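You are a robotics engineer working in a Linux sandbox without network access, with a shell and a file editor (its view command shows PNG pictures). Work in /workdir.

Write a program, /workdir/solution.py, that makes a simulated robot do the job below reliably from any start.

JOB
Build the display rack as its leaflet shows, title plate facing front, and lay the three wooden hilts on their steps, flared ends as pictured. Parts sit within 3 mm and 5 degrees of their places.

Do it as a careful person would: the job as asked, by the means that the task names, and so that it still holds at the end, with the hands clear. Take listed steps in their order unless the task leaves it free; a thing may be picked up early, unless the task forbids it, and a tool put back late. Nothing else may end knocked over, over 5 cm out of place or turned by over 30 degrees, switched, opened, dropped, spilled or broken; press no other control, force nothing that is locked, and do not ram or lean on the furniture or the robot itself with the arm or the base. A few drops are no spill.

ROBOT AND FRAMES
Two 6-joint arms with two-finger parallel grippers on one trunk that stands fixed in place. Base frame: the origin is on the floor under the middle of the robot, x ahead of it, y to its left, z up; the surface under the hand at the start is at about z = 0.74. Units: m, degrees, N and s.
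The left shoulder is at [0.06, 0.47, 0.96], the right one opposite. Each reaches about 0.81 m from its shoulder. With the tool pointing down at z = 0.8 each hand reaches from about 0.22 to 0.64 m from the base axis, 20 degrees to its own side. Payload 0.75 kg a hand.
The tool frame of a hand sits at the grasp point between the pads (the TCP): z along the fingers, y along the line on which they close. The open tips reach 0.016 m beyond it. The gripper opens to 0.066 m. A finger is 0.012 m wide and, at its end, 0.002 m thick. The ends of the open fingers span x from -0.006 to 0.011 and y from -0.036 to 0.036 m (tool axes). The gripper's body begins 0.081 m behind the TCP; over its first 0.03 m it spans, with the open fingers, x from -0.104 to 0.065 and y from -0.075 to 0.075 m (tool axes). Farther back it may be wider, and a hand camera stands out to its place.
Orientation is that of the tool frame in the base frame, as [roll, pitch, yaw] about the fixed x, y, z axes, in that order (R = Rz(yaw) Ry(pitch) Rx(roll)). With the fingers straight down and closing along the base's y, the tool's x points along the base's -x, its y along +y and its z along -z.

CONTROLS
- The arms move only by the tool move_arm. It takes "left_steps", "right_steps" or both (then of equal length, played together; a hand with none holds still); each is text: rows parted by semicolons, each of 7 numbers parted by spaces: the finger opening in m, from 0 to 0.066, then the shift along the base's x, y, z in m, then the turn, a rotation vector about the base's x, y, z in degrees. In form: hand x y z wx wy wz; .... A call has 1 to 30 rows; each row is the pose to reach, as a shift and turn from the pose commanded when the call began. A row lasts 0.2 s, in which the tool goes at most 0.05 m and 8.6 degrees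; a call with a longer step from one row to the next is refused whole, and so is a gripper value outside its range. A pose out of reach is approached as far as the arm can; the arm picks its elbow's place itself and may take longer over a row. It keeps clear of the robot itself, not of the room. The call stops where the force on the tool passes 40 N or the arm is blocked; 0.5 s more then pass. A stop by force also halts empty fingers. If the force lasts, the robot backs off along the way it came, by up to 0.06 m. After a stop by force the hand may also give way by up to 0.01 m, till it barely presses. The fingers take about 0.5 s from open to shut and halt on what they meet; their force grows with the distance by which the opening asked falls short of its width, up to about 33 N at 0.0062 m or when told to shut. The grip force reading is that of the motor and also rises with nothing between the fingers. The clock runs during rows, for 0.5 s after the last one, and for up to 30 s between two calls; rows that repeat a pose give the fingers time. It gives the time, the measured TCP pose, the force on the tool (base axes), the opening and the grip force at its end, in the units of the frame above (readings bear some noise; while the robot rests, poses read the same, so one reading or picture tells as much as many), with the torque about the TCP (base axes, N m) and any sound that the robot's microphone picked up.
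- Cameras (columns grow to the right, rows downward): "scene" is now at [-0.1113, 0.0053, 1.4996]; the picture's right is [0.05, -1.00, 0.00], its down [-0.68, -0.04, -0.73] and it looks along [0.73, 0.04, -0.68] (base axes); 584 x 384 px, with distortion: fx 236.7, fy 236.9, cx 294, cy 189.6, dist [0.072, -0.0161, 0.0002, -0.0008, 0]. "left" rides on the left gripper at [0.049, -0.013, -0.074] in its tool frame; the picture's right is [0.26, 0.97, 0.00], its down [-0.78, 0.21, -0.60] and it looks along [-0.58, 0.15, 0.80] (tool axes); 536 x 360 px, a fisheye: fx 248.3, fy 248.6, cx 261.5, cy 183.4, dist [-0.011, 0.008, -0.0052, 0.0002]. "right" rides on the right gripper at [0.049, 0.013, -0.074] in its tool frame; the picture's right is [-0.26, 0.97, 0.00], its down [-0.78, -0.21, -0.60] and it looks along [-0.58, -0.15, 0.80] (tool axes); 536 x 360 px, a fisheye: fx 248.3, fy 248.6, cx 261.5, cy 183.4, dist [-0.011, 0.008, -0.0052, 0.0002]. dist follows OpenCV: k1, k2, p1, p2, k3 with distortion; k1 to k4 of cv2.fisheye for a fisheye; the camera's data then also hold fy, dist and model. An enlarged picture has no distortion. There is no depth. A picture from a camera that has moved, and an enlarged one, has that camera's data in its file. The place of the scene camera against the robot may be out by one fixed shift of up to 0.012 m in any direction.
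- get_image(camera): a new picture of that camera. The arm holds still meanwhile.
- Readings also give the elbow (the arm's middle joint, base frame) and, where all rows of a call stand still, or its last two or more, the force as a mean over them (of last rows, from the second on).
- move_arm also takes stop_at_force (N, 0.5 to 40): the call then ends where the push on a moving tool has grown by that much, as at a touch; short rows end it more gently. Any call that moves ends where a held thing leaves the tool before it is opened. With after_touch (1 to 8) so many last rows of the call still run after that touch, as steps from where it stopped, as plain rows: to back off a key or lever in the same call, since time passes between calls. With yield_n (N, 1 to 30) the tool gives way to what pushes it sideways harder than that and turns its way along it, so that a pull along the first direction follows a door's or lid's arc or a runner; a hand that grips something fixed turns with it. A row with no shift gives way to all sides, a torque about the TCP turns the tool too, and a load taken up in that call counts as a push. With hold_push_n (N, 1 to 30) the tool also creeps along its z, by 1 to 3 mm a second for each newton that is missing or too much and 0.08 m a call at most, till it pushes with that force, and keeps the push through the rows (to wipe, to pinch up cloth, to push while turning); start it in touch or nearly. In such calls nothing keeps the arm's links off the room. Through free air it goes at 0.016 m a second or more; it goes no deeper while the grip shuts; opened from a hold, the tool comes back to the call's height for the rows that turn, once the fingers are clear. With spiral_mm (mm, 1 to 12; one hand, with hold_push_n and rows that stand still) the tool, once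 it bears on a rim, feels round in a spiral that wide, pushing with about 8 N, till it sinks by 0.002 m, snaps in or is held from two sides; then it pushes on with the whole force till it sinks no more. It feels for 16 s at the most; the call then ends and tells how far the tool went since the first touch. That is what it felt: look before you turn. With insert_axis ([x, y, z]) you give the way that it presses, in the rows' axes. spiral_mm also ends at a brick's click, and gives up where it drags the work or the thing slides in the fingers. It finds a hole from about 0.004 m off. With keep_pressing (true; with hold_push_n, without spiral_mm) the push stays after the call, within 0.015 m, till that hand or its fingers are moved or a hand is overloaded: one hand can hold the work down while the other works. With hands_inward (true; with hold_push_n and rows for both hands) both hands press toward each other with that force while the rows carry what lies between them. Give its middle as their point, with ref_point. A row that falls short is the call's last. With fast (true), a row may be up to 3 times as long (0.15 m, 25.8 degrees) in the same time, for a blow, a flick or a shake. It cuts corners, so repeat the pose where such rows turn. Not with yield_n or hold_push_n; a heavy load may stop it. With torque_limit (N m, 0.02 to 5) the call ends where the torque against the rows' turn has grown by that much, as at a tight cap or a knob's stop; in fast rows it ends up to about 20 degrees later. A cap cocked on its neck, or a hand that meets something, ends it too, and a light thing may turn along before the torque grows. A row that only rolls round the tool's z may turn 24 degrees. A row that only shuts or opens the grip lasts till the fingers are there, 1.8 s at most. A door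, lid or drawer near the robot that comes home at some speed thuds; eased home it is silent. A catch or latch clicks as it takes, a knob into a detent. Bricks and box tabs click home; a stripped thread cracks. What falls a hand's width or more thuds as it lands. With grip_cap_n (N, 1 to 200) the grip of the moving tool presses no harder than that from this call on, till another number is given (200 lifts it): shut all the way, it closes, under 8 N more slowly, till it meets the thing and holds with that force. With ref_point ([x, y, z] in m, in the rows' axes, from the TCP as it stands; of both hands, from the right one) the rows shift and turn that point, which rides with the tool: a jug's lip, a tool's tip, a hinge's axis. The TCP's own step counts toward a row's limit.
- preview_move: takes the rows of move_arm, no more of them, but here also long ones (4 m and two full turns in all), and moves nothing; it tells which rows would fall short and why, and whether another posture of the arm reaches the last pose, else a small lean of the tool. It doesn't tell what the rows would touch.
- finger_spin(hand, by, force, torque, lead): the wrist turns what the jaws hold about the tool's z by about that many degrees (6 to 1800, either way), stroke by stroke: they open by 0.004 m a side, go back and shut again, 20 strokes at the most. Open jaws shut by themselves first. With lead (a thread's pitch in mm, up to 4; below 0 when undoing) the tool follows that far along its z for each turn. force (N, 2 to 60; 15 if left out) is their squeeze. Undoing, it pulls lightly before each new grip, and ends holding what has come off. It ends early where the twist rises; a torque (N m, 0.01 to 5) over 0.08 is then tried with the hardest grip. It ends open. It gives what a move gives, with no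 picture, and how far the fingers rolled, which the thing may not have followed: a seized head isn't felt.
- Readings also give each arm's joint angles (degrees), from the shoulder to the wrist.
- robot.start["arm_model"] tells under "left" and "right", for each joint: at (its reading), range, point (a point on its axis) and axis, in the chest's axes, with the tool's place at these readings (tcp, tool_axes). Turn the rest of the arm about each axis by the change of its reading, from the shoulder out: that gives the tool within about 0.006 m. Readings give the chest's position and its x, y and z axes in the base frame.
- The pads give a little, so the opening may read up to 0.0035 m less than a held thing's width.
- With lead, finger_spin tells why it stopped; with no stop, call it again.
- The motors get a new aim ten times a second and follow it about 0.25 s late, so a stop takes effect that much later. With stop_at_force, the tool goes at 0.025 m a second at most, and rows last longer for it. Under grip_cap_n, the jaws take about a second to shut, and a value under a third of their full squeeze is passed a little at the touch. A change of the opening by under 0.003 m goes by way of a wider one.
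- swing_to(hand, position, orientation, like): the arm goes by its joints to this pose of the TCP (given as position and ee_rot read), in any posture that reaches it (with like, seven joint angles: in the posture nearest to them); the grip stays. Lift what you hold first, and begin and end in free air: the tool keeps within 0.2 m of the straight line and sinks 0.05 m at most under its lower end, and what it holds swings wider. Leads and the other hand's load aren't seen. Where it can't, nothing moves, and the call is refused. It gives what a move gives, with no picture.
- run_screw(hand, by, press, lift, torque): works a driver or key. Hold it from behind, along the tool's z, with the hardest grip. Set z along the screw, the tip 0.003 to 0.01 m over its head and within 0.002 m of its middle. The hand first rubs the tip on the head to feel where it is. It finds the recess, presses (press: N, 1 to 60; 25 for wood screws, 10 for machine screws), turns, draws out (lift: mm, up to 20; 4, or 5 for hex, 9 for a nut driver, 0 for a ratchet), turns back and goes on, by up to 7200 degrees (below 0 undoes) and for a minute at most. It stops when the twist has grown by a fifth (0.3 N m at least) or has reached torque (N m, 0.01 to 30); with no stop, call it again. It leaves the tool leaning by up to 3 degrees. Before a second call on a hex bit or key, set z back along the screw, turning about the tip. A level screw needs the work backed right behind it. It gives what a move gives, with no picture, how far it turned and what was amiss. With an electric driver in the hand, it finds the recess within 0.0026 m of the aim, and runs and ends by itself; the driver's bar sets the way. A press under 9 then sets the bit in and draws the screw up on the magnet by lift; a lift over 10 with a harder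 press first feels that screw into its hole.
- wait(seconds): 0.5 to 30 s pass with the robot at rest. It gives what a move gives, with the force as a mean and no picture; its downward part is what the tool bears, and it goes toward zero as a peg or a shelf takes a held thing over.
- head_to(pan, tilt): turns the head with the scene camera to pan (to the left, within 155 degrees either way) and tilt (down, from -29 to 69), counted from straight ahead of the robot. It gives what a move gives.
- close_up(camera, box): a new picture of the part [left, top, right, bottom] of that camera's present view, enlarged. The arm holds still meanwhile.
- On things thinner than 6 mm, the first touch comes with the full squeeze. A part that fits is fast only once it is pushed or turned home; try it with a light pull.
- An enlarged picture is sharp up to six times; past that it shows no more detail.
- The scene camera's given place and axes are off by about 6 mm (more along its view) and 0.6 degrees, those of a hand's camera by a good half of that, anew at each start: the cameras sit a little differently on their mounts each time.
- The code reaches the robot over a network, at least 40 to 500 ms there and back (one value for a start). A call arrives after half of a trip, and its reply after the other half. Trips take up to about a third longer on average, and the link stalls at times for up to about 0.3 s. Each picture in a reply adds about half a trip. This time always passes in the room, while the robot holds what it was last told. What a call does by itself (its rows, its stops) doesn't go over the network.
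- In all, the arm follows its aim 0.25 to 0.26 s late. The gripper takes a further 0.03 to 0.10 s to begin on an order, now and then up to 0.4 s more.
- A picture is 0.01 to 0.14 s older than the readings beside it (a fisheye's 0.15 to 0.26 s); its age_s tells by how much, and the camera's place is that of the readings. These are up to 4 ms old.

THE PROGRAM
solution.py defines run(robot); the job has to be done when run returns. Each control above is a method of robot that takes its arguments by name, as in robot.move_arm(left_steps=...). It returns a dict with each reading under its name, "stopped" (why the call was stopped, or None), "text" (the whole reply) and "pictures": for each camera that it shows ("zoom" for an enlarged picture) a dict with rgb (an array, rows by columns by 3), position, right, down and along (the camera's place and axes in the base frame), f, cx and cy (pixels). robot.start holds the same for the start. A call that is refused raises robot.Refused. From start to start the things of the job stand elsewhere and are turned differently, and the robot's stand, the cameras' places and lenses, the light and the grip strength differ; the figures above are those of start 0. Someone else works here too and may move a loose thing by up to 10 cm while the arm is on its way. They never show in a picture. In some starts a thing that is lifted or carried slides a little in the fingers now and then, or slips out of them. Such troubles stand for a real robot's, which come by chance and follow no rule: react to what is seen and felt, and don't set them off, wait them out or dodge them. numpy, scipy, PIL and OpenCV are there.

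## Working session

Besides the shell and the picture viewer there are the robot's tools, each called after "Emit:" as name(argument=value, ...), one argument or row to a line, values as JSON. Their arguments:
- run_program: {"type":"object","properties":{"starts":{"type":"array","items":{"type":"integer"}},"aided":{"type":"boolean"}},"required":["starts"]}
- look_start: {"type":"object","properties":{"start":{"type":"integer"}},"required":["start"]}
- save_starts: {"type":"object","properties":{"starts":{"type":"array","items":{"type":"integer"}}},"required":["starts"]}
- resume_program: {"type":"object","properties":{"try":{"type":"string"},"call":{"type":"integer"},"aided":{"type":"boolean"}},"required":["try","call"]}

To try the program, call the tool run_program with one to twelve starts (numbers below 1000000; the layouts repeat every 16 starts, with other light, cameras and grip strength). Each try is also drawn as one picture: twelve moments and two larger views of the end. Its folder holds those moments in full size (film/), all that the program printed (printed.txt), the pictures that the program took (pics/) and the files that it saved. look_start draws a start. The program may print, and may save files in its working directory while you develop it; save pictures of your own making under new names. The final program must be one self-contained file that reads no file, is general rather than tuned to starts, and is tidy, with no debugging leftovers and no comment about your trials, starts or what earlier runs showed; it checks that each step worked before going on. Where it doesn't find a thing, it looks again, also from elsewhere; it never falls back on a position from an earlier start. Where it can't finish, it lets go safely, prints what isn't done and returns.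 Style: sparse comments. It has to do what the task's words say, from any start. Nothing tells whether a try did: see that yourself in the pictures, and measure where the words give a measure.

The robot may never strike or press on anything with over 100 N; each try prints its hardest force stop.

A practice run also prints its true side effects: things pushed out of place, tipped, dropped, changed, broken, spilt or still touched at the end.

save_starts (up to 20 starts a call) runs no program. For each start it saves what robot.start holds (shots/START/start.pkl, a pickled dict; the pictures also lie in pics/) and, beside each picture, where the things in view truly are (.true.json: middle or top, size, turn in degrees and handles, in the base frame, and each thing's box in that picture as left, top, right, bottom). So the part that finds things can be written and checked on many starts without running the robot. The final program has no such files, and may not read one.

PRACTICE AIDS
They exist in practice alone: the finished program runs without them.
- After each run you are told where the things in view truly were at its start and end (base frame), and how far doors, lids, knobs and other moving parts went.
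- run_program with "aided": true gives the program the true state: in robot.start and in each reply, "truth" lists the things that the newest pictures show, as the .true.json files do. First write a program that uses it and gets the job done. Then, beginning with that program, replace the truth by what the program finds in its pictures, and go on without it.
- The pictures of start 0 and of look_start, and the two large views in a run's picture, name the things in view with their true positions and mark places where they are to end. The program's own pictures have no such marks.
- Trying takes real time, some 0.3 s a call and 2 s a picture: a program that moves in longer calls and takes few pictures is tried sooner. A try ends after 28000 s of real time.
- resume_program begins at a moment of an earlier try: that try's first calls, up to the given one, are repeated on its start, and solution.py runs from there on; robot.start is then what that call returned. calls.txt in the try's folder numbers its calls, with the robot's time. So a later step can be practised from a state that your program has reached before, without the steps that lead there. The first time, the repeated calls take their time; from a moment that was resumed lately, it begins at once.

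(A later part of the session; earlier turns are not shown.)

```bash
cd /workdir; cat src/h_plan.py
```

```text
# ---------------------------------------------------------------- the leaflet's steps

class Goal:
    """A seat on a host. The nose, a point of the part, goes in first and so many mm deep."""

    way, firm, leaves, uprights = -EZ, True, True, ()
    probes, give, skew, catch, lead_in, play = ([0.2, -2, -4.5],), 2.8, 1.5, 1.5 * MM, 15, spread(0.3, 0.25)

    def __init__(self, name, kind, host, seat, depth, nose=(0, 0, 0)):
        self.name, self.kind, self.host, self.seat = name, kind, host, seat
        self.depth, self.nose, self.part = depth, np.array(nose) * MM, None

    @property
    def world(self):
        return self.host.part.world @ self.seat

    @property
    def hosts(self):
        return [self.host.part] + [u.part for u in self.host.uprights]

    @property
    def focus(self):
        return apply(self.before(0), self.nose)

    def stage(self, parts):
        return self

    def bars(self, T):
        """Whether a tool that ends up there would have had to pass through something."""
        return False

    def book(self, part):
        self.part, part.placed, part.play = part, True, self.play
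        part.attach(self.host.part)

    def before(self, mm, aside=0.0):
        """The part's pose with its nose that far short of the hole."""
        return shifted(self.world, aside - self.way * (self.depth + mm) * MM)

    def across(self, degrees):
        return rot(self.way, degrees) @ unit(np.cross(self.way, np.cross(EX, self.way)))

    def error(self, T):
        """How far the nose is short of its seat and how far aside, in mm."""
        d = (apply(T, self.nose) - apply(self.world, self.nose)) / MM
        return -d @ self.way, d - self.way * (d @ self.way)

    def name_sides(self, part):
        """Of the poses that look the same, gives the part the one nearest to the seat."""
        part.T = part.T @ min(self.kind.turns, key=lambda S: gap(part.world @ S, self.world)[1])

    def engaged(self, part):
        T = min((part.world @ S for S in self.kind.turns), key=lambda T: gap(T, self.world)[1])
        short, aside = self.error(T)
        return -40 < short < self.depth - 3 and np.linalg.norm(aside) < 3 and gap(T, self.world)[1] < 12

    def met(self, part):
        centre = apply(self.world, self.kind.centre)
        return np.linalg.norm(part.centre - centre) < 2 * MM and between(part.world[:3, 2], self.world[:3, 2]) < 3.5


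class Window(Goal):
    """The rail, balanced in the right window. The push rocks the upright, so it binds less if it dips."""

    firm, give, catch, tolerance, dip = False, 1.9, 1.8 * MM, 2, 2
    y, face, probes = -68, -SLOT_Y - 9.5, ([0.2, -2, -4], [-6.5], [-9], [-12])

    def __init__(self, kind, base, uprights):
        super().__init__("rail", kind, base, at(0, self.y, 0, 90), self.y + 116 - self.face, (116, 0, 0))
        self.uprights = uprights

    @property
    def hosts(self):
        return [u.part for u in self.uprights]

    @property
    def windows(self):
        return [apply(host.world, np.array([WINDOW_X, 0, WINDOW_Z]) * MM) for host in self.hosts]

    @property
    def way(self):
        a, b = self.windows
        return rot(EX, -self.dip) @ unit(b - a)

    @property
    def world(self):
        a, way = self.windows[0], self.way
        middle = np.mean([apply(host.world, WINDOW_X * MM * EX) for host in self.hosts], axis=0)
        return pose(a + way * (middle - a)[1], align(EY, way)) @ self.seat

    def bars(self, T):
        return apply(T, TIP * MM)[1] > self.windows[0][1] - 22 * MM

    def ends(self, part):
        return sorted(apply(part.world, np.outer(SIDES, self.nose)), key=lambda p: p[1])

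    def threads(self, part, window, slack):
        """Whether the rail's nose is past the rim of this window."""
        a, b = self.ends(part)
        return a[1] < window[1] < b[1] + 6.5 * MM and np.linalg.norm(np.cross(window - a, unit(b - a))) < slack

    def engaged(self, part):
        return self.threads(part, self.windows[0], 12 * MM)

    def met(self, part):
        return False


class Bridge(Window):
    """The rail with its nose in the left window. On the way there it swivels in the right one."""

    leaves, lead_in, tolerance, dip = False, 10, 3.5, 0
    y, face, probes = -46.5, SLOT_Y - 9.5, Window.probes[:3]

    def before(self, mm, aside=0.0):
        T, pivot = super().before(mm), self.windows[0]
        reach = apply(T, self.nose) - pivot
        return pose(pivot, align(reach, reach + aside)) @ pose(-pivot) @ T


class Tie(Bridge):
    """The rail, centred in both windows."""

    y, play = 0, spread([1.5, 0.3, 0.3], 0.25)

    def stage(self, parts):
        if not self.engaged(parts[0]) or parts[0].centre[1] < -0.085:
            return Window(self.kind, self.host, self.uprights)
        return self if self.threads(parts[0], self.windows[1], 3.5 * MM) else Bridge(self.kind, self.host, self.uprights)

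    def short(self, part):
        return (self.world[:3, 3] - part.centre) @ self.way

    def met(self, part):
        return self.stage([part]) is self and abs(self.short(part)) < 0.7 * MM

    def book(self, part):
        self.name_sides(part)
        super().book(part)


def leaflet(kinds, plinth):
    upright, rail, peg, saddle, plate, *hilts = kinds
    names = {-1: "right", 1: "left"}
    base = Goal("plinth", None, None, None, 0)
    base.part = plinth
    uprights = [Goal(names[j] + " upright", upright, base, at(UPRIGHT_X, j * SLOT_Y, PLINTH_TOP), 15, (0, 0, -15)) for j in SIDES]
    for goal in uprights:
        goal.play = spread(0.3, [1.2, 0.2, 0.2])
    tie = Tie(rail, base, uprights)
    pegs = [Goal(names[j] + " peg", peg, tie, at(j * RAIL_HOLE, 0, 6.8 - 20.2), 20.2) for j in SIDES]
    saddles = [Goal("%s saddle of step %d" % (names[j], k + 1), saddle, host, at(STEPS[k][0], 0, STEPS[k][1]), 10.3, (0, 0, -10.3))
               for j, host in zip(SIDES, uprights) for k in (2, 1, 0)]
    title = Goal("title plate", plate, base, at(PLATE_X, 0, PLINTH_TOP - PLATE_DEPTH), PLATE_DEPTH)
    laid = [Goal(kind.name, kind, base, at(UPRIGHT_X + x, 0, PLINTH_TOP + z + HILT_REST) @ pose(R=rot(EX, 90)), 9)
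            for kind, (x, z) in zip(hilts, STEPS)]
    return uprights + [tie] + pegs + saddles + [title] + laid


# ---------------------------------------------------------------- choosing arms and grasps

HANDOVER, NEVER = 2.5, np.inf
BACK_OFF = 45.0


def tight(obstacles, placed, error=3):
    room = obstacles.clearance(placed, 10 * MM, -0.6 * MM) / MM
    return (error / (room + 1)) ** 2 if room > -0.6 else NEVER


def strain(arm, T):
    """The cost of a posture: a stretched arm and a straight wrist are hard to steer."""
    q = arm.solve(T, margin=0.02)
    if q is None:
        return NEVER
    limits = np.minimum(q - arm.chain.low, arm.chain.high - q)
    return (0.5 / max(q[2] - 0.2, 0.05)) ** 2 + (0.3 / max(q[4], 0.05)) ** 2 + 3 * np.exp(-limits.min() / 0.08)


def cheapest(options, exact, bound=NEVER, most=40):
    """Of pairs of a lower bound and an item, the one whose exact cost is least."""
    best = (bound, None)
    for low, item in sorted(options, key=lambda o: o[0])[:most]:
        if low >= best[0]:
            break
        cost, result = exact(low, item, best[0])
        if cost < best[0]:
            best = (cost, result)
    return best if best[1] is not None else (NEVER, None)


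class Planner:
    """Finds the way of a part to one goal: a first grasp, then as many hand-overs as it takes."""

    def __init__(self, bench, arms, goal):
        self.bench, self.arms, self.goal, self.kind = bench, arms, goal, goal.kind
        self.scene = self.obstacles([p for p in bench.loose(goal.kind) if p.parent is not None or goal.engaged(p)])
        self.known = {}

    def obstacles(self, without):
        things = self.bench.things + [self.bench.room]
        return Obstacles(solids_of((t.world, t.shape) for t in things if t not in without))

    def remembered(self, key, work):
            self.known[key] = work()

    def crowding(self, arm, obstacles, T, grasp):
        q = arm.solve(T, margin=0.02)
        cost = tight(obstacles, arm.hand(T, grasp.opening - 4) + arm.limbs(q))
        return cost + (0.3 * tight(obstacles, arm.hand(backed(T, 20), grasp.opening)) if cost < NEVER else 0)

    def placing(self, arm, grasp, turns=None):
        """The cost of setting the part in with this grasp, and which of its like turns to use."""
        goal, seat, high = self.goal, self.goal.world, self.goal.before(16)
        options = []
        for S in turns or self.kind.turns:
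            T = seat @ S @ grasp.T
            eye = T @ arm.mount
            sight = apply(inv(eye), apply(seat, goal.nose))
            in_view = (np.abs(sight[:2]) < sight[2] * np.array([1.1, 0.65])).all()
            cost = strain(arm, T) if in_view and not goal.bars(T) else NEVER
            if cost < NEVER:
                cost = max(cost, strain(arm, high @ S @ grasp.T)) + 0.1 * strain(arm, backed(T, 30))
                cost += 1.5 * (1 - abs(eye[:3, :3] @ unit(sight) @ goal.way)) ** 2 + (np.linalg.norm(sight) / 0.16) ** 2
                options.append((grasp.cost + cost + 3 * max(eye[2, 2] + 0.3, 0), S))

        def exact(low, S, _):
            cost = self.crowding(arm, self.scene, seat @ S @ grasp.T, grasp)
            if cost < NEVER:
                cost = max([cost] + [tight(self.scene, arm.hand(X @ S @ grasp.T, grasp.width)) for X in (seat, high)])
            return low + cost, S

        return cheapest([o for o in options if o[0] < NEVER], exact, most=12)

    def onward(self, arm, grasp, passes, bound=NEVER):
        """The cost from here on, and either the turn for the goal or the hand-over that comes next."""
        direct = self.remembered((arm, grasp), lambda: self.placing(arm, grasp))
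        if passes == 0 or min(direct[0], bound) < HANDOVER + 1:
            return direct
        taker, mine = self.arms[-arm.side], grasp.T
        options = []
        for other in self.kind.grasps:
            rest = self.onward(taker, other, 0)[0] if passes == 1 else HANDOVER + 1 + other.cost
            for S in self.kind.turns[::1 + len(self.kind.turns) // 12] if rest < NEVER else ():
                T = S @ other.T
                apart = np.linalg.norm(apply(T, TIP * MM) - apply(mine, TIP * MM))
                spread_ = between(T[:3, 2], mine[:3, 2])
                if apart > 9 * MM and (spread_ > 55 or apart > 0.1):
                    options.append((HANDOVER + rest + ((spread_ - 105) / 90) ** 2, (other, S, rest)))
        giver = Obstacles(solids_of(arm.hand(mine, grasp.width + 6) + arm.hand(backed(mine, 15), grasp.opening)[:2]))

        def exact(low, item, best):
            other, S, rest = item
            turned = other.turned(S)
            cost = low + tight(giver, taker.hand(turned.T, other.opening - 4), 4.5)
            if cost < best and passes > 1:
                cost += self.remembered((taker, other, 1), lambda: self.onward(taker, other, 1))[0] - rest
            if cost >= best:
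                return NEVER, None
            more, X = self.meeting(arm, grasp, taker, turned)
            return cost + more, (X, turned)

        handed = cheapest(options, exact, min(direct[0], bound), most=250 if passes == 1 else 60)
        return min(direct, handed, key=lambda plan: plan[0])

    def meeting(self, giver, grasp, taker, other):
        """Where in the air the part can change hands."""
        a, b = grasp.T, other.T
        across = unit(apply(a, [0, 0, -0.2]) - apply(b, [0, 0, -0.2])) * giver.side
        middle = (a[:3, 3] + b[:3, 3]) / 2
        front = apply(giver.base, [0.37, 0, 0])
        place = np.array([min(front[0], -0.02), front[1], 0.13 + self.kind.radius * 0.6])
        options = []
        for roll, yaw in itertools.product(range(0, 360, 20), (-25, 0, 25)):
            R = rot(EZ, yaw) @ rot(EY, roll) @ align(across, EY)
            X = pose(place - R @ middle, R)
            eyes = (X @ a @ giver.mount)[2, 2], (X @ b @ taker.mount)[2, 2]
            if max(eyes) < 0.3:
                cost = strain(giver, X @ a)
                cost += strain(taker, X @ b) if cost < NEVER else 0
                if cost < NEVER and max(strain(giver, backed(X @ a, BACK_OFF)), strain(taker, backed(X @ b, BACK_OFF))) < NEVER:
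                    options.append((0.5 * cost + sum(max(e + 0.5, 0) for e in eyes), X))

        def exact(low, X, _):
            bodies = [arm.hand(X @ T, 40) + arm.limbs(arm.solve(X @ T, margin=0.02)) for arm, T in ((giver, a), (taker, b))]
            clear = self.scene.clearance(bodies[0] + bodies[1] + [(X, self.kind.shape)], 25 * MM, 20 * MM) > 20 * MM
            clear = clear and Obstacles(solids_of(bodies[0][2:])).clearance(bodies[1][3:], 25 * MM, 20 * MM) > 20 * MM
            return (low if clear else NEVER), X

        return cheapest(options, exact, most=8)

    def fetch(self, parts):
        """The arm, the part and the grasp to begin with."""
        options = []
        for part in parts:
            engaged, around = self.goal.engaged(part), self.obstacles([part])
            if engaged:
                self.goal.name_sides(part)
            awkward = 3.0 * (len(parts) > 1 and part.world[2, 2] < 0.9) + 20 * engaged
            for arm, grasp in itertools.product(self.arms.values(), self.kind.grasps):
                picks = []
                for S in self.kind.turns:
                    T = part.world @ S @ grasp.T
                    cost = strain(arm, T) if T[2, 2] < 0.1 else NEVER
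                    if cost < NEVER:
                        cost += 0.2 * strain(arm, backed(T, BACK_OFF)) + 3 * max((T @ arm.mount)[2, 2] + 0.3, 0)
                        cost += 0.2 * strain(arm, self.goal.world @ S @ grasp.T if engaged else shifted(T, 0.04 * EZ))
                        picks.append((0.6 * cost + 3 * sum(gap(T, M)[1] < 25 for M in part.misses), S))

                def exact(low, S, _):
                    return low + self.crowding(arm, around, part.world @ S @ grasp.T, grasp), S

                for cost, S in [cheapest([p], exact) for p in picks] if engaged else [cheapest(picks, exact, most=8)]:
                    if cost < NEVER:
                        options.append((cost - awkward, arm, part, grasp, S, engaged))

        best = (NEVER, None)
        for passes in range(3):
            def total(low, option, bound):
                cost, arm, part, grasp, S, engaged = option
                rest = self.placing(arm, grasp, [S]) if engaged else self.onward(arm, grasp, passes, bound - cost)
                return cost + rest[0], option

            bounded = [(o[0] + (HANDOVER + 1 + 0.5 * o[3].cost / max(passes, 1)) * passes, o) for o in options]
            best = min(best, cheapest(bounded, total, best[0], most=(2000, 25, 6)[passes]), key=lambda plan: plan[0])
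        last_resort = min((o for o in options if not o[5]), key=lambda o: o[0] + o[3].cost, default=None)
        if not (best[1] or last_resort):
            raise Trouble("no hand gets at the %s" % self.kind.name)
        _, arm, part, grasp, S, _ = best[1] or last_resort
        return arm, part, grasp.turned(S)

    def prod(self, end, way, travel):
        """An arm, the turn of its tool and the corner of its shut fingertips with which to push this point along."""
        corners, options = np.array([(x, y, TIP[2]) for x in (7.9, -1.8) for y in (-1.8, 1.8)]) * MM, []
        for arm, tilt, swing, roll in itertools.product(self.arms.values(), (35, 50, 65), (-30, 0, 30), range(0, 360, 30)):
            R = align(EZ, rot(EZ, swing) @ rot(np.cross(way, EZ), tilt) @ -EZ) @ rot(EZ, roll)
            tip = max(corners, key=lambda p: R @ p @ way)
            poses = [pose(end + way * s - R @ tip, R) for s in (-0.02, travel)]
            cost = max(strain(arm, T) for T in poses) + 3 * max((poses[0] @ arm.mount)[2, 2] + 0.5, 0)
            options.append((cost + (swing / 60) ** 2 + max(arm.side * way[1], 0), (arm, R, tip, poses)))

        def exact(low, option, _):
            arm, R, tip, poses = option
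            return low + sum(self.crowding(arm, self.scene, T, Grasp(T, -8)) for T in poses), (arm, R, tip)

        found = cheapest([o for o in options if o[0] < NEVER], exact)[1]
        if found is None:
            raise Trouble("no hand gets at the end of the %s" % self.kind.name)
        return found
```

```bash
cd /workdir; sed -n 1,420p src/i_job.py
```

```text
# ---------------------------------------------------------------- the job

SNUG, SLID = spread([1.2, 0.4, 1.2], [1.0, 3, 1.0]), spread([6, 0.6, 6], [2, 13, 2])


class Job:
    def __init__(self, robot):
        self.robot, self.bench = robot, Bench(robot)
        self.arms = {}
        for side in SIDES:
            Arm(robot, side, self.arms)
        self.goals = leaflet(self.bench.kinds, self.bench.plinth)

    # -- getting about

    def obstacles(self, arm):
        other = self.arms[-arm.side]
        things = [t for t in self.bench.things + [self.bench.room] if t is not arm.held]
        return Obstacles(solids_of([(t.world, t.shape) for t in things] + other.body(other.q)))

    def go(self, arm, T, opening=None):
        q = arm.solve(T, margin=0.0)
        if q is None:
            raise Trouble("the %s arm doesn't reach that far" % arm.name)
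        arm.follow(arm.route(q, self.obstacles(arm), opening), opening=opening)

    def park(self, arm):
        if np.abs(arm.q - arm.rest).max() > 0.2:
            arm.follow(arm.route(arm.rest, self.obstacles(arm)))

    def move_by(self, arm, *shifts, **options):
        """Takes the first of these shifts that the arm can make."""
        for shift in shifts:
            T = shifted(arm.tool.world, shift)
            if arm.line(T) is not None:
                return arm.glide(T, **options)

    def stand_off(self, arm, T, opening):
        """A pose behind a grasp from which the hand can look before it is near anything."""
        obstacles, poses = self.obstacles(arm), [backed(T, mm) for mm in (BACK_OFF, 60, 80, 100, 30)]
        poses = [P for P in poses if arm.line(P, T) is not None] or [T]
        return max(poses, key=lambda P: obstacles.clearance(arm.hand(P, opening), 15 * MM))

    def withdraw(self, arm):
        back = -arm.tool.world[:3, 2]
        self.move_by(arm, back * BACK_OFF * MM, back * 25 * MM, 30 * MM * EZ, touching=True)

    # -- seeing

    def silhouette(self, *arms):
        return [Frame(T, shape=shape, grow=2 * MM) for arm in arms
                for T, shape in arm.hand(arm.tool.world, arm.width) + arm.limbs(arm.q)]

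    def look(self, arm, parts=(), goal=None):
        """Fits the camera and the parts within their priors. At a goal the head looks too, and the hosts may stir."""
        bench, views, free = self.bench, [], list(parts)
        things, blockers = bench.things, bench.things + [bench.room]
        fixed = [t for t in things if t not in parts]
        if goal:
            views.append(bench.close_up(goal.focus, self.silhouette(*self.arms.values())))
            free += [bench.head] + [host.expect(host.play) for host in goal.hosts]
        view = arm.picture()
        view.bystanders = arm.fingers + self.silhouette(self.arms[-arm.side])
        doubt, located = arm.doubt, False
        for arm.doubt in (doubt, 9 * doubt):
            arm.predict()
            fit = Fit([view], fixed, blockers, [arm.camera])
            if np.sqrt(np.diag(arm.expected)[:3].max()) > 1.5 * MM:
                fit.search()
            quality, count = fit.refine().quality()
            located = quality > 0.45
            if located or count < 150:
                break
        if not located:
            arm.doubt = doubt
            arm.predict()
        views = [view] + views
        for part in parts:
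            Fit(views, [part], blockers, [part]).search(3, 800)
        fit = Fit(views, things, blockers, [arm.camera] + free if located else free).refine()
        if located:
            arm.learn()
        for view in views:
            bench.balance([view])
        for part in parts:
            part.rate(fit)
        return fit

    def look_at_held(self, arm, goal=None):
        part = arm.held
        start, found = part.T, []
        for sigma in (SNUG, SLID):
            part.expect(carried(sigma, inv(arm.tool.T @ pose(TIP * MM)) @ start), start)
            if found:
                part.rate(Fit(views, [part], self.bench.things + [self.bench.room], [part]).search(4, 3000).refine())
            else:
                views = self.look(arm, [part], goal).views
            found.append((part.merit - 0.05 * len(found), part.T))
            if part.merit > 0.62:
                break
        part.merit, part.T = max(found, key=lambda f: f[0])

    def survey(self, kinds, **options):
        for arm in self.arms.values():
            self.park(arm)
        views = self.bench.photograph(self.silhouette(*self.arms.values()))
        self.bench.hunt(kinds, views, **options)
        return views

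    def get_bearings(self):
        for arm in self.arms.values():
            arm.follow([arm.rest])
        base = self.bench.find_kit()
        for arm in self.arms.values():
            arm.base = base
            arm.place(arm.q)
        self.survey(self.bench.kinds)
        for arm in self.arms.values():
            for x, y, yaw, tilt in ((-0.12, 0.2, 0, 5), (-0.06, 0.26, 80, 20), (-0.1, 0.13, -80, -20)):
                T = pose([x, y * arm.side, 0.2], rot(EZ, yaw * arm.side) @ rot(EY, -tilt) @ DOWN)
                if arm.solve(T) is not None:
                    self.go(arm, T)
                    view = self.look(arm).views[0]
                    if arm.mount_quality < 0.85:
                        arm.calibrate(view)
            self.park(arm)

    def search(self, kind):
        """Looks for a part: from the head, then from above with the hands."""
        bench = self.bench
        views = self.survey([kind])
        if not bench.loose(kind):
            bench.hunt([kind], views, thorough=True, enough=0.55)
        spots = sorted(grid((-0.26, -0.5), (0.24, 0.52), 0.17), key=lambda p: np.linalg.norm(p[:2] - kind.last_seen[:2]))
        for spot in spots:
            if bench.loose(kind):
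                return
            for arm in sorted(self.arms.values(), key=lambda a: -a.side * spot[1]):
                T = self.vantage(arm, spot)
                if T is not None:
                    self.park(self.arms[-arm.side])
                    self.go(arm, T, WIDEST)
                    bench.hunt([kind], self.look(arm).views, spot[:2] + [[-0.11], [0.11]], thorough=True, enough=0.55)
                    break
        if not bench.loose(kind):
            raise Trouble("no %s is to be found" % kind.name)

    def vantage(self, arm, spot, distance=0.25):
        """A pose of the tool from which the camera looks down on the spot."""
        options, obstacles = [], self.obstacles(arm)
        for yaw, lean in itertools.product(range(0, 360, 30), (-40, -20, 0, 20)):
            R = rot(EZ, yaw) @ rot(EX, 180 + lean)
            T = pose(spot, R) @ pose(-distance * unit([0, -0.25, 1])) @ arm.tool.T
            options.append((0.3 * strain(arm, T) + ((lean + 14) / 25) ** 2, T))

        def exact(low, T, _):
            return (low if obstacles.clearance(arm.body(arm.solve(T, margin=0.02), WIDEST)) > 25 * MM else NEVER), T

        return cheapest(options, exact)[1]

    def sight(self, arm, part):
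        """Whether a loose part still lies as it did. If not, the view is searched for it."""
        bench, before = self.bench, part.world
        part.loosen(spread(2.5, 3))
        views = self.look(arm, [part]).views
        if part.merit < 0.6:
            bench.parts.remove(part)
            again = bench.examine(part.kind, before, views, TUMBLED)
            count = len(bench.parts)
            bench.hunt([part.kind], views, part.centre[:2] + [[-0.12], [0.12]], thorough=True,
                       enough=max(0.5, part.merit + 0.04, again.merit + 0.02))
            if any(np.linalg.norm(p.centre - part.centre) < part.kind.radius for p in bench.parts[count:]):
                return False
            if again.merit > part.merit + 0.03:
                part.T, part.merit = again.T, again.merit
            if part.merit < 0.45 or not bench.missing(part.kind):
                bench.refuted.append(part)
                return False
            bench.parts.append(part)
        distance, turn = gap(before @ pose(part.kind.centre), part.world @ pose(part.kind.centre))
        return distance < 8 * MM and turn < 10

    # -- taking and giving

    def approach(self, arm, part, grasp):
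        """Gets onto the line of the grasp, goes nearer along it and looks again."""
        T = part.world @ grasp.T
        x, y, z = apply(inv(T), arm.tool.world[:3, 3]) / MM
        if np.hypot(x, y) > 4:
            arm.glide(backed(T, max(-z, 20)))
        arm.glide(backed(T, 20))
        self.look(arm, [part.loosen(spread(1, 1))])

    def close_on(self, arm, part, grasp):
        for back in (9, 3, 0):
            arm.glide(backed(part.world @ grasp.T, back), rest=back == 0)
        T = part.world @ grasp.T
        arm.grip(0)
        if not EMPTY < arm.width or abs(arm.width - grasp.width + 1) > 5:
            part.misses.append(T)
            arm.grip(grasp.opening)
            self.withdraw(arm)
            raise Trouble("the %s wasn't caught" % part.name)
        between_fingers = inv(arm.tool.world) @ T
        part.parent, part.T = arm.camera, arm.tool.T @ pose(between_fingers[:3, 3] * [1, 0, 1]) @ inv(grasp.T)
        arm.held = part

    def pick(self, arm, part, grasp, goal):
        engaged = goal.engaged(part)
        self.park(self.arms[-arm.side])
        part.kind.last_seen = part.centre
        self.go(arm, self.stand_off(arm, part.world @ grasp.T, grasp.opening), grasp.opening)
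        if not self.sight(arm, part):
            return
        self.approach(arm, part, grasp)
        self.close_on(arm, part, grasp)
        if not engaged:
            self.move_by(arm, 22 * MM * EZ, 12 * MM * EZ, speed=0.25, touching=True)
            self.move_by(arm, 50 * MM * EZ, 25 * MM * EZ)
        self.look_at_held(arm, goal if engaged else None)

    def let_go(self, arm, by=10):
        part, arm.held = arm.held, None
        if part.parent is arm.camera:
            part.attach(None)
        arm.relax()
        arm.grip(min(arm.width + by, WIDEST))
        self.withdraw(arm)

    def hand_over(self, giver, X, grasp):
        taker, part = self.arms[-giver.side], giver.held
        self.park(taker)
        self.go(giver, giver.tool_for(X))
        self.look_at_held(giver)
        self.go(taker, self.stand_off(taker, part.world @ grasp.T, grasp.opening), grasp.opening)
        self.look(taker, [part.loosen(spread(1, 1))])
        self.approach(taker, part, grasp)
        self.close_on(taker, part, grasp)
        self.let_go(giver, 14)
        self.park(giver)
        self.look_at_held(taker)

    def put_down(self, arm, goal):
        """Lays what the hand holds on a free spot, turned much as it is needed, to be found and taken anew."""
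        part, kind, obstacles = arm.held, arm.held.kind, self.obstacles(arm)
        shoulder, options = apply(arm.base, arm.chain.shoulder), []
        for down, yaw in itertools.product(kind.downs[:2], range(0, 360, 30)):
            down = min((part.world[:3, :3] @ S[:3, :3] @ unit(down) for S in kind.turns), key=lambda d: d[2])
            R = align(down, -EZ) @ part.world[:3, :3]
            rest = kind.resting(rot(EZ, yaw + np.degrees(np.arctan2(R[0, 1], R[1, 1]))) @ R)
            turn = min(gap(rest @ S, goal.world)[1] for S in kind.turns) / 30 + between(down, -EZ) / 60
            for spot in grid((-0.17, -0.43), (0.3, 0.41), 0.04):
                X = shifted(rest, spot + 3 * MM * EZ)
                far = (np.linalg.norm((spot - shoulder)[:2]) - 0.44) / 0.08
                if abs(far) < 3 and obstacles.clearance([(shifted(X, 7 * MM * EZ), kind.shape)], 5 * MM, 4 * MM) > 4 * MM:
                    options.append((turn + far ** 2 + strain(arm, arm.tool_for(X)) + strain(arm, arm.tool_for(shifted(X, 0.05 * EZ))), X))

        def exact(cost, X, _):
            body = arm.hand(arm.tool_for(X), arm.width + 10) + [(shifted(X, 7 * MM * EZ), part.shape)]
            return cost + 3 * tight(obstacles, body), X

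        X = cheapest(options, exact, most=300)[1]
        if X is not None:
            self.go(arm, arm.tool_for(shifted(X, 0.05 * EZ)))
            arm.glide(arm.tool_for(shifted(X, -3 * MM * EZ)), 0.25, touching=True)
        self.let_go(arm)
        self.bench.parts.remove(part)
        part.kind.last_seen = part.centre

    # -- setting in

    def slant(self, arm, goal):
        """A sideways drift for the approach that keeps the big joints turning one way and the part clear."""
        q, obstacles = arm.solve(arm.tool_for(goal.before(0)), margin=0.0), self.obstacles(arm)
        if q is None:
            raise Trouble("the %s arm doesn't reach the place" % arm.name)
        rates = np.linalg.inv(arm.motion(q, apply(goal.before(0), goal.nose)))[:3, :3]

        def worth(u):
            margin = np.abs(rates @ (goal.way - u)) / np.linalg.norm(np.cross(rates, goal.way), axis=1)
            X = goal.before(14, 14 * MM * u)
            room = obstacles.clearance([(X, goal.kind.shape)] + arm.hand(arm.tool_for(X), arm.width), 5 * MM)
            return min(margin.min(), 0.2) + 0.08 * room / MM

        return max((0.22 * rot(goal.way, a) @ EX for a in range(0, 360, 30)), key=worth)

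    def stir(self, arm, goal):
        ring = [goal.across(60 * k) * goal.catch * min(0.5 + k / 12, 1) for k in range(13)] + [0.0]
        arm.stir([goal.before(0, r) @ inv(goal.before(0)) for r in ring])

    def enter(self, arm, goal, bias):
        """Brings the nose into the hole, stirring it where it bears on the rim."""
        part, way = arm.held, goal.way
        u = self.slant(arm, goal) * goal.leaves
        for attempt in range(9):
            aim = bias + goal.across(137.5 * attempt) * 0.75 * np.sqrt(max(attempt - 1, 0))

            def stop(mm):
                return goal.before(mm, (aim + u * max(mm - 1, 0)) * MM)

            def lag():
                return (due - apply(part.world, goal.nose)) @ way / MM

            arm.glide(arm.tool_for(stop(goal.lead_in)), touching=True)
            arm.glide(arm.tool_for(stop(7.5)), 0.15, rest=1, touching=not goal.leaves)
            self.look_at_held(arm, goal)
            if part.merit < 0.35:
                raise Trouble("the %s can't be seen in the fingers" % part.name)
            nose = apply(part.world, goal.nose)
            if gap(part.world, stop(7.5))[1] > goal.skew:
                continue
            for stage in ([4.5], [2]):
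                targets = [apply(stop(mm), goal.nose) for mm in stage]
                due = arm.inch(nose, targets if goal.leaves else [nose + way * (way @ (targets[0] - nose))], way)
                nose = due + 0.55 * (apply(part.world, goal.nose) - due)
            if np.linalg.norm(np.cross(nose - targets[0], way)) > goal.catch:
                continue
            aside = (nose - targets[0]) * (not goal.leaves)
            for stage in goal.probes:
                nose = due = arm.inch(nose, [apply(stop(mm), goal.nose) + aside for mm in stage], way)
                if lag() > goal.give:
                    self.stir(arm, goal)
                if lag() > goal.give:
                    break
            else:
                return
        raise Trouble("the %s doesn't go in" % part.name)

    def press_home(self, arm, goal):
        for push in (4, 6, 8):
            self.move_by(arm, goal.way * (goal.error(arm.held.world)[0] + push) * MM, speed=0.1, touching=True)
            if push > 4:
                self.stir(arm, goal)
            arm.relax()
            self.look_at_held(arm, goal)
            if goal.error(arm.held.world)[0] < 1.5:
                return True
        return False

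    def slide_home(self, arm, goal):
        """Keeps the fingers on the line through the windows. Where the rail binds, it eases off and tries higher."""
        part, way, binds, fresh = arm.held, goal.way, 0, 0
        for _ in range(30):
            if fresh <= 0 or goal.error(part.world)[0] < 8:
                self.look_at_held(arm, goal)
                fresh = 3
            short = goal.error(part.world)[0]
            if abs(short) < goal.tolerance:
                return True
            local = apply(inv(part.world), apply(arm.tool.world, TIP * MM)) * EX
            held, line = apply(part.world, local), apply(goal.world, local) - way * short * MM
            step = way * np.clip(short, -12, 12) * MM
            target = held + 0.6 * (line + EZ * (0, 2, -1, 3.5)[binds] * MM - held)
            due = arm.inch(held, [target + step * s for s in (0.5, 1)], way)
            fresh -= 1
            if (due - apply(part.world, local)) @ unit(step) > 4 * MM:
                binds, fresh = binds + 1, 0
                arm.relax()
                self.move_by(arm, -3 * MM * unit(step), speed=0.15, touching=True)
                if binds > 3:
                    break
        raise Trouble("the rail binds")

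    def push_home(self, goal, part):
        """Pushes the rail along with shut fingertips: held fast, it would bind between the two windows."""
        sign, extra = np.sign(goal.short(part)), 0.0
        way = goal.way * sign

        def end():
            return goal.ends(part)[int(sign < 0)]

        def touching(point):
            return pose(point - R @ tip, R)

        arm, R, tip = Planner(self.bench, self.arms, goal).prod(end(), way, abs(goal.short(part)))
        self.park(self.arms[-arm.side])
        self.go(arm, touching(end() - 20 * MM * way), 0)
        self.look(arm, [part.loosen(spread(1, 0.5))], goal)
        arm.glide(touching(end() - 6 * MM * way))
        self.look(arm, [part.loosen(spread(1, 0.5))], goal)
        for _ in range(18):
            rest = sign * goal.short(part)
            if rest < 0.5 * MM or goal.stage([part]) is not goal:
                break
            step = min(rest - 2.5 * MM, 12 * MM) if rest > 5 * MM else rest - 0.2 * MM
            target = end() + way * (step + extra)
            arm.glide(touching(target - 2 * MM * way), 0.12, touching=True)
            if rest < 5 * MM:
                for share in (0.6, 1):
                    point = apply(arm.tool.world, tip)
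                    arm.inch(point, [point + share * way * (way @ (target - point))], way)
            reached = apply(arm.tool.world, tip)
            part.T = shifted(part.T, way * max(way @ (reached - end()) - extra, 0))
            arm.glide(touching(reached - 5 * MM * way), 0.15, touching=True)
            self.look(arm, [part.loosen(spread([0.5, 2, 0.5], 0.4))], goal)
            extra = np.clip(way @ (reached - end()), -2 * MM, 3 * MM)
        self.withdraw(arm)

    def set_in(self, arm, goal):
        part = arm.held
        if not goal.engaged(part):
            self.go(arm, arm.tool_for(goal.before(35)) if arm.solve(arm.tool_for(goal.before(35))) is not None
                    else arm.tool_for(goal.before(20)))
            self.look_at_held(arm, goal)
        bias = np.zeros(3)
        for _ in range(3):
            if goal.error(part.world)[0] > goal.depth - 3:
                self.enter(arm, goal, bias)
            if (self.press_home if goal.firm else self.slide_home)(arm, goal):
                break
            # A long tenon that leans has one end in its slot and the other on the rim.
            lean = np.cross(goal.way, logr(part.world[:3, :3] @ goal.world[:3, :3].T))
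            bias = bias + unit(lean) * (part.kind.radius > 0.04 and np.linalg.norm(lean) > 0.05)
            arm.glide(arm.tool_for(goal.before(8)), touching=True)
        else:
            raise Trouble("the %s jams" % part.name)
        self.let_go(arm)
        self.look(arm, [part.loosen(spread(1.2, 1.5))], goal)
```

```bash
cd /workdir; sed -n 420,520p src/i_job.py; cat src/f_kinds.py
```

```text
        self.look(arm, [part.loosen(spread(1.2, 1.5))], goal)

    # -- the steps

    def advance(self, goal):
        """Does what comes next for this goal."""
        arm, parts = next((a for a in self.arms.values() if a.held), None), self.bench.loose(goal.kind)
        if isinstance(goal, Tie):
            part = parts[0]
            self.let_go(arm) if arm else self.push_home(goal, part)
        elif arm is None:
            arm, part, grasp = Planner(self.bench, self.arms, goal).fetch(parts)
            return self.pick(arm, part, grasp, goal)
        else:
            part = arm.held
            if not goal.engaged(part) and not self.ready(arm, goal):
                return
            self.park(self.arms[-arm.side])
            self.set_in(arm, goal)
        if part.merit < 0.4:
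            self.bench.parts.remove(part)
        elif goal.met(part):
            goal.book(part)

    def ready(self, arm, goal):
        """Whether the grasp will do for the goal. If not, the part changes hands or is laid down."""
        part, planner = arm.held, Planner(self.bench, self.arms, goal)
        grasp = Grasp(inv(part.world) @ arm.tool.world, arm.width + 1)
        plan = planner.onward(arm, grasp, 1)[1]
        plan = planner.onward(arm, grasp, 2)[1] if plan is None else plan
        if plan is None:
            self.put_down(arm, goal)
        elif isinstance(plan, tuple):
            self.hand_over(arm, *plan)
        else:
            part.T = part.T @ inv(plan)
            return True

    def recover(self, goal, give_up):
        """Forgets a part that has slipped out. Giving up, the hand parts with what it holds."""
        for arm in self.arms.values():
            if arm.held and arm.width < EMPTY:
                arm.held.kind.last_seen = arm.held.centre
                self.bench.parts.remove(arm.held)
                arm.held = None
                arm.grip(30)
            if arm.held and give_up:
                self.let_go(arm) if goal.engaged(arm.held) else self.put_down(arm, goal)

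    def achieve(self, goal):
        troubles, shaken = 0, False
        for _ in range(25):
            try:
                if shaken:
                    self.recover(goal, troubles % 2 == 0)
                    shaken = False
                if not self.bench.loose(goal.kind):
                    self.search(goal.kind)
                self.advance(goal.stage(self.bench.loose(goal.kind)))
                if goal.part:
                    return
            except Trouble as trouble:
                print("%s: %s" % (goal.name, trouble))
                troubles, shaken = troubles + 1, True
                if troubles > 6:
                    break
        raise Trouble("the %s isn't in place" % goal.name)

    def work(self):
        self.get_bearings()
        for goal in self.goals:
            self.achieve(goal)

    def retire(self):
        """Lays down whatever is still held and takes the hands away."""
        for goal in [g for g in self.goals if g.part is None][:1] * 2:
            with contextlib.suppress(Trouble):
                self.recover(goal, True)
        for arm in self.arms.values():
            with contextlib.suppress(Trouble):
                if arm.held:
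                    self.let_go(arm)
                self.park(arm)


def run(robot):
    job = Job(robot)
    try:
        job.work()
        print("The rack is built.")
    except Trouble as trouble:
        print("Stopped, since %s. Not done: %s." % (trouble, ", ".join(g.name for g in job.goals if g.part is None)))
    job.retire()


# ---------------------------------------------------------------- sorts of parts

class Grasp:
    """The tool's pose in a part's frame."""

    def __init__(self, T, width, cost=0.0):
        self.T, self.width, self.cost = T, width, cost
        self.opening = min(width + 14, WIDEST)

    def turned(self, S):
        return Grasp(S @ self.T, self.width, self.cost)


def backed(T, mm):
    return T @ at(0, 0, -mm)


class Kind:
    """How a part looks, how it can lie and where it can be pinched.

    colour: brightness range, redness and greenness, as logarithms against the mat.
    turns: the rotations that leave it the same. downs: directions that can point down at rest.
    pinches: point, closing axis, width, how far the tips pass the point, and cost.
    """

    def __init__(self, name, count, shape, colour, turns, downs, pinches, homes=()):
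        self.name, self.count, self.shape, self.colour = name, count, shape, colour
        self.downs, self.pinches, self.homes = downs, pinches, homes
        self.turns = [pose(R=R) for R in turns]
        self.centre = (shape.points.min(0) + shape.points.max(0)) / 2
        self.radius = np.linalg.norm(shape.points - self.centre, axis=1).max()
        self.pitch = np.clip(self.radius / 25, 1.4 * MM, 3 * MM)
        self.last_seen = np.array([0, 0.35, 0])

    def grasps(self):
        found, own, turns = [], Obstacles(self.shape.solids), np.array(self.turns)
        for (point, axis, width, depth, cost), flip, k in itertools.product(self.pinches, SIDES, range(24)):
            z = rot(axis, 15 * k) @ np.roll(axis, 1)
            T = pose(np.array(point) * MM, np.c_[np.cross(flip * axis, z), flip * axis, z]) @ at(-TIP[0], 0, depth - TIP[2])
            grasp = Grasp(T, width, cost)
            hand = fingers_at(T, width + 2) + fingers_at(backed(T, 12), grasp.opening) + [(T, PALM_SHAPES[1])]
            twins = turns @ T
            if not any(np.abs(twins - g.T).max((1, 2)).min() < 1e-4 for g in found) and own.clearance(hand, MM, 0) > 0:
                found.append(grasp)
        return found

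    def resting(self, R):
        return pose(-(R @ self.centre) * [1, 1, 0] - EZ * (self.shape.points @ R[2]).min(), R)

    def rests(self, downs):
        """Poses on the plane z = 0, turned in steps that the edge search can bridge."""
        poses = []
        for down in map(unit, downs):
            period = 360 / sum(np.allclose(S[:3, :3] @ down, down) for S in self.turns)
            count = int(np.ceil(np.radians(period) * self.radius / (3.2 * self.pitch))) if period > 20 else 1
            R = align(down, -EZ) if down[2] < 0.99 else rot(EX, 180)
            poses += [self.resting(rot(EZ, period * k / count) @ R) for k in range(count)]
        return poses

    def leanings(self):
        """More directions that may point down where the part leans on something."""
        if self.radius > 0.05:
            return [unit(d) + 0.17 * e for d in self.downs for e in (EX, -EX, EZ, -EZ) if abs(unit(d) @ e) < 0.5]
        z, turn = 1 - (np.arange(70) + 0.5) / 35, np.arange(70) * 2.39996
        found = list(map(unit, self.downs))
        for d in np.c_[np.sqrt(1 - z * z) * np.cos(turn), np.sqrt(1 - z * z) * np.sin(turn), z]:
            if min(between(S[:3, :3] @ d, other) for other in found for S in self.turns) > 15:
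                found.append(d)
        return found[len(self.downs):]

    def likeness(self, rgb, mat):
        """From 0 to 1: how like this part's colour each pixel is."""
        r, g, b = np.moveaxis(np.log((rgb + 6) / (np.float32(mat) + 6)), -1, 0)
        low, high, red, green = self.colour
        light = (r + g + b) / 3
        off = ((light - np.clip(light, low, high)) / 0.2) ** 2 + ((r - b - red) / 0.26) ** 2
        return np.exp(-0.5 * (off + ((g - (r + b) / 2 - green) / 0.14) ** 2) ** 2)


def sorts():
    def about(axis, count):
        return [rot(axis, 360 * k / count) for k in range(count)]

    def hilt(colour, look, x):
        return Kind(colour + " hilt", 1, hilt_shape(), look, about(EZ, 24), [(1, 0, -0.02)],
                    [((0, 0, -3), EY, 33, 9, 0)], [at(x, -310, 22) @ pose(R=rot(EX, 90 * s)) for s in SIDES])

    black = (-2.5, -0.75, -0.42, -0.04)
    upright = Kind("upright", 2, upright_shape(), (-0.25, 0.7, -0.04, 0.02), about(EZ, 1), [-EZ, EY, -EY],
                   [((8, 0, 38), EY, 19, 4, 0), ((-15, 0, 25), EY, 19, 4, 0.8), ((42, 0, 70), EY, 19, 4, 1.2),
                    ((-50, 0, 15), EY, 19, 4, 3.0), ((55, 0, 20), EY, 19, 4, 2.0),
                    ((50, 0, 72), EX, 50, 4, 3.0), ((-52, 0, 15), EZ, 30, 4, 3.0)],
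                   [at(57.5, y, 16) for y in (215, 285)])
    rail = Kind("rail", 1, rail_shape(), (-0.4, 0.4, 0.33, 0.02), about(EZ, 2) + [rot(EX, 180), rot(EY, 180)], [-EZ, EY],
                [((s, 0, 0), axis, width, 3, cost + (s / 90) ** 2) for s in (0, 28, 42, 60, 78, 104)
                 for axis, width, cost in ((EY, 24, 0), (EZ, 13.6, 0.5))], [at(112.5, -305, 16.8, 90)])
    peg = Kind("peg", 2, peg_shape(), black, about(EZ, 24), [-EZ, (1, 0, 0.09), EZ],
               [((0, 0, 53), EY, 14.8, 4, 0), ((0, 0, 36.5), EY, 11.3, 4, 0), ((0, 0, 22.5), EY, 20.8, 4, 1.5),
                ((0, 0, 10), EY, 7.2, 3, 0.8)])
    saddle = Kind("saddle", 6, saddle_shape(), black, about(EZ, 2), [-EZ, EY, EZ, EX, (0.684, 0, -0.73)],
                  [((0, 0, 4), EY, 16, 2, 0), ((14, 0, 7), EY, 16, 3, 0.4), ((0, 0, 10), EX, 42, 3, 0.4),
                   ((0, 0, -6), EY, 9, 2, 1.0)])
    plate = Kind("title plate", 1, plate_shape(), (-0.8, 0.7, 0.5, 0.2), about(EZ, 1), [EX, -EX],
                 [((0, 0, 20), EX, 2.9, 3, 0), ((0, 27, 19), EX, 2.9, 3, 1.0), ((0, -27, 19), EX, 2.9, 3, 1.0),
                  ((0, 20, 15), EZ, 30, 0.7, 1.0), ((0, -20, 15), EZ, 30, 0.7, 1.0)], [at(-152.5, 0, 0.5)])
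    return [upright, rail, peg, saddle, plate, hilt("cream", (0.15, 0.9, -0.12, 0.0), -47.5),
            hilt("red", (-0.8, 0.1, 0.6, -0.32), 27.5), hilt("brown", (-0.9, -0.25, 0.02, -0.09), -122.5)]
```

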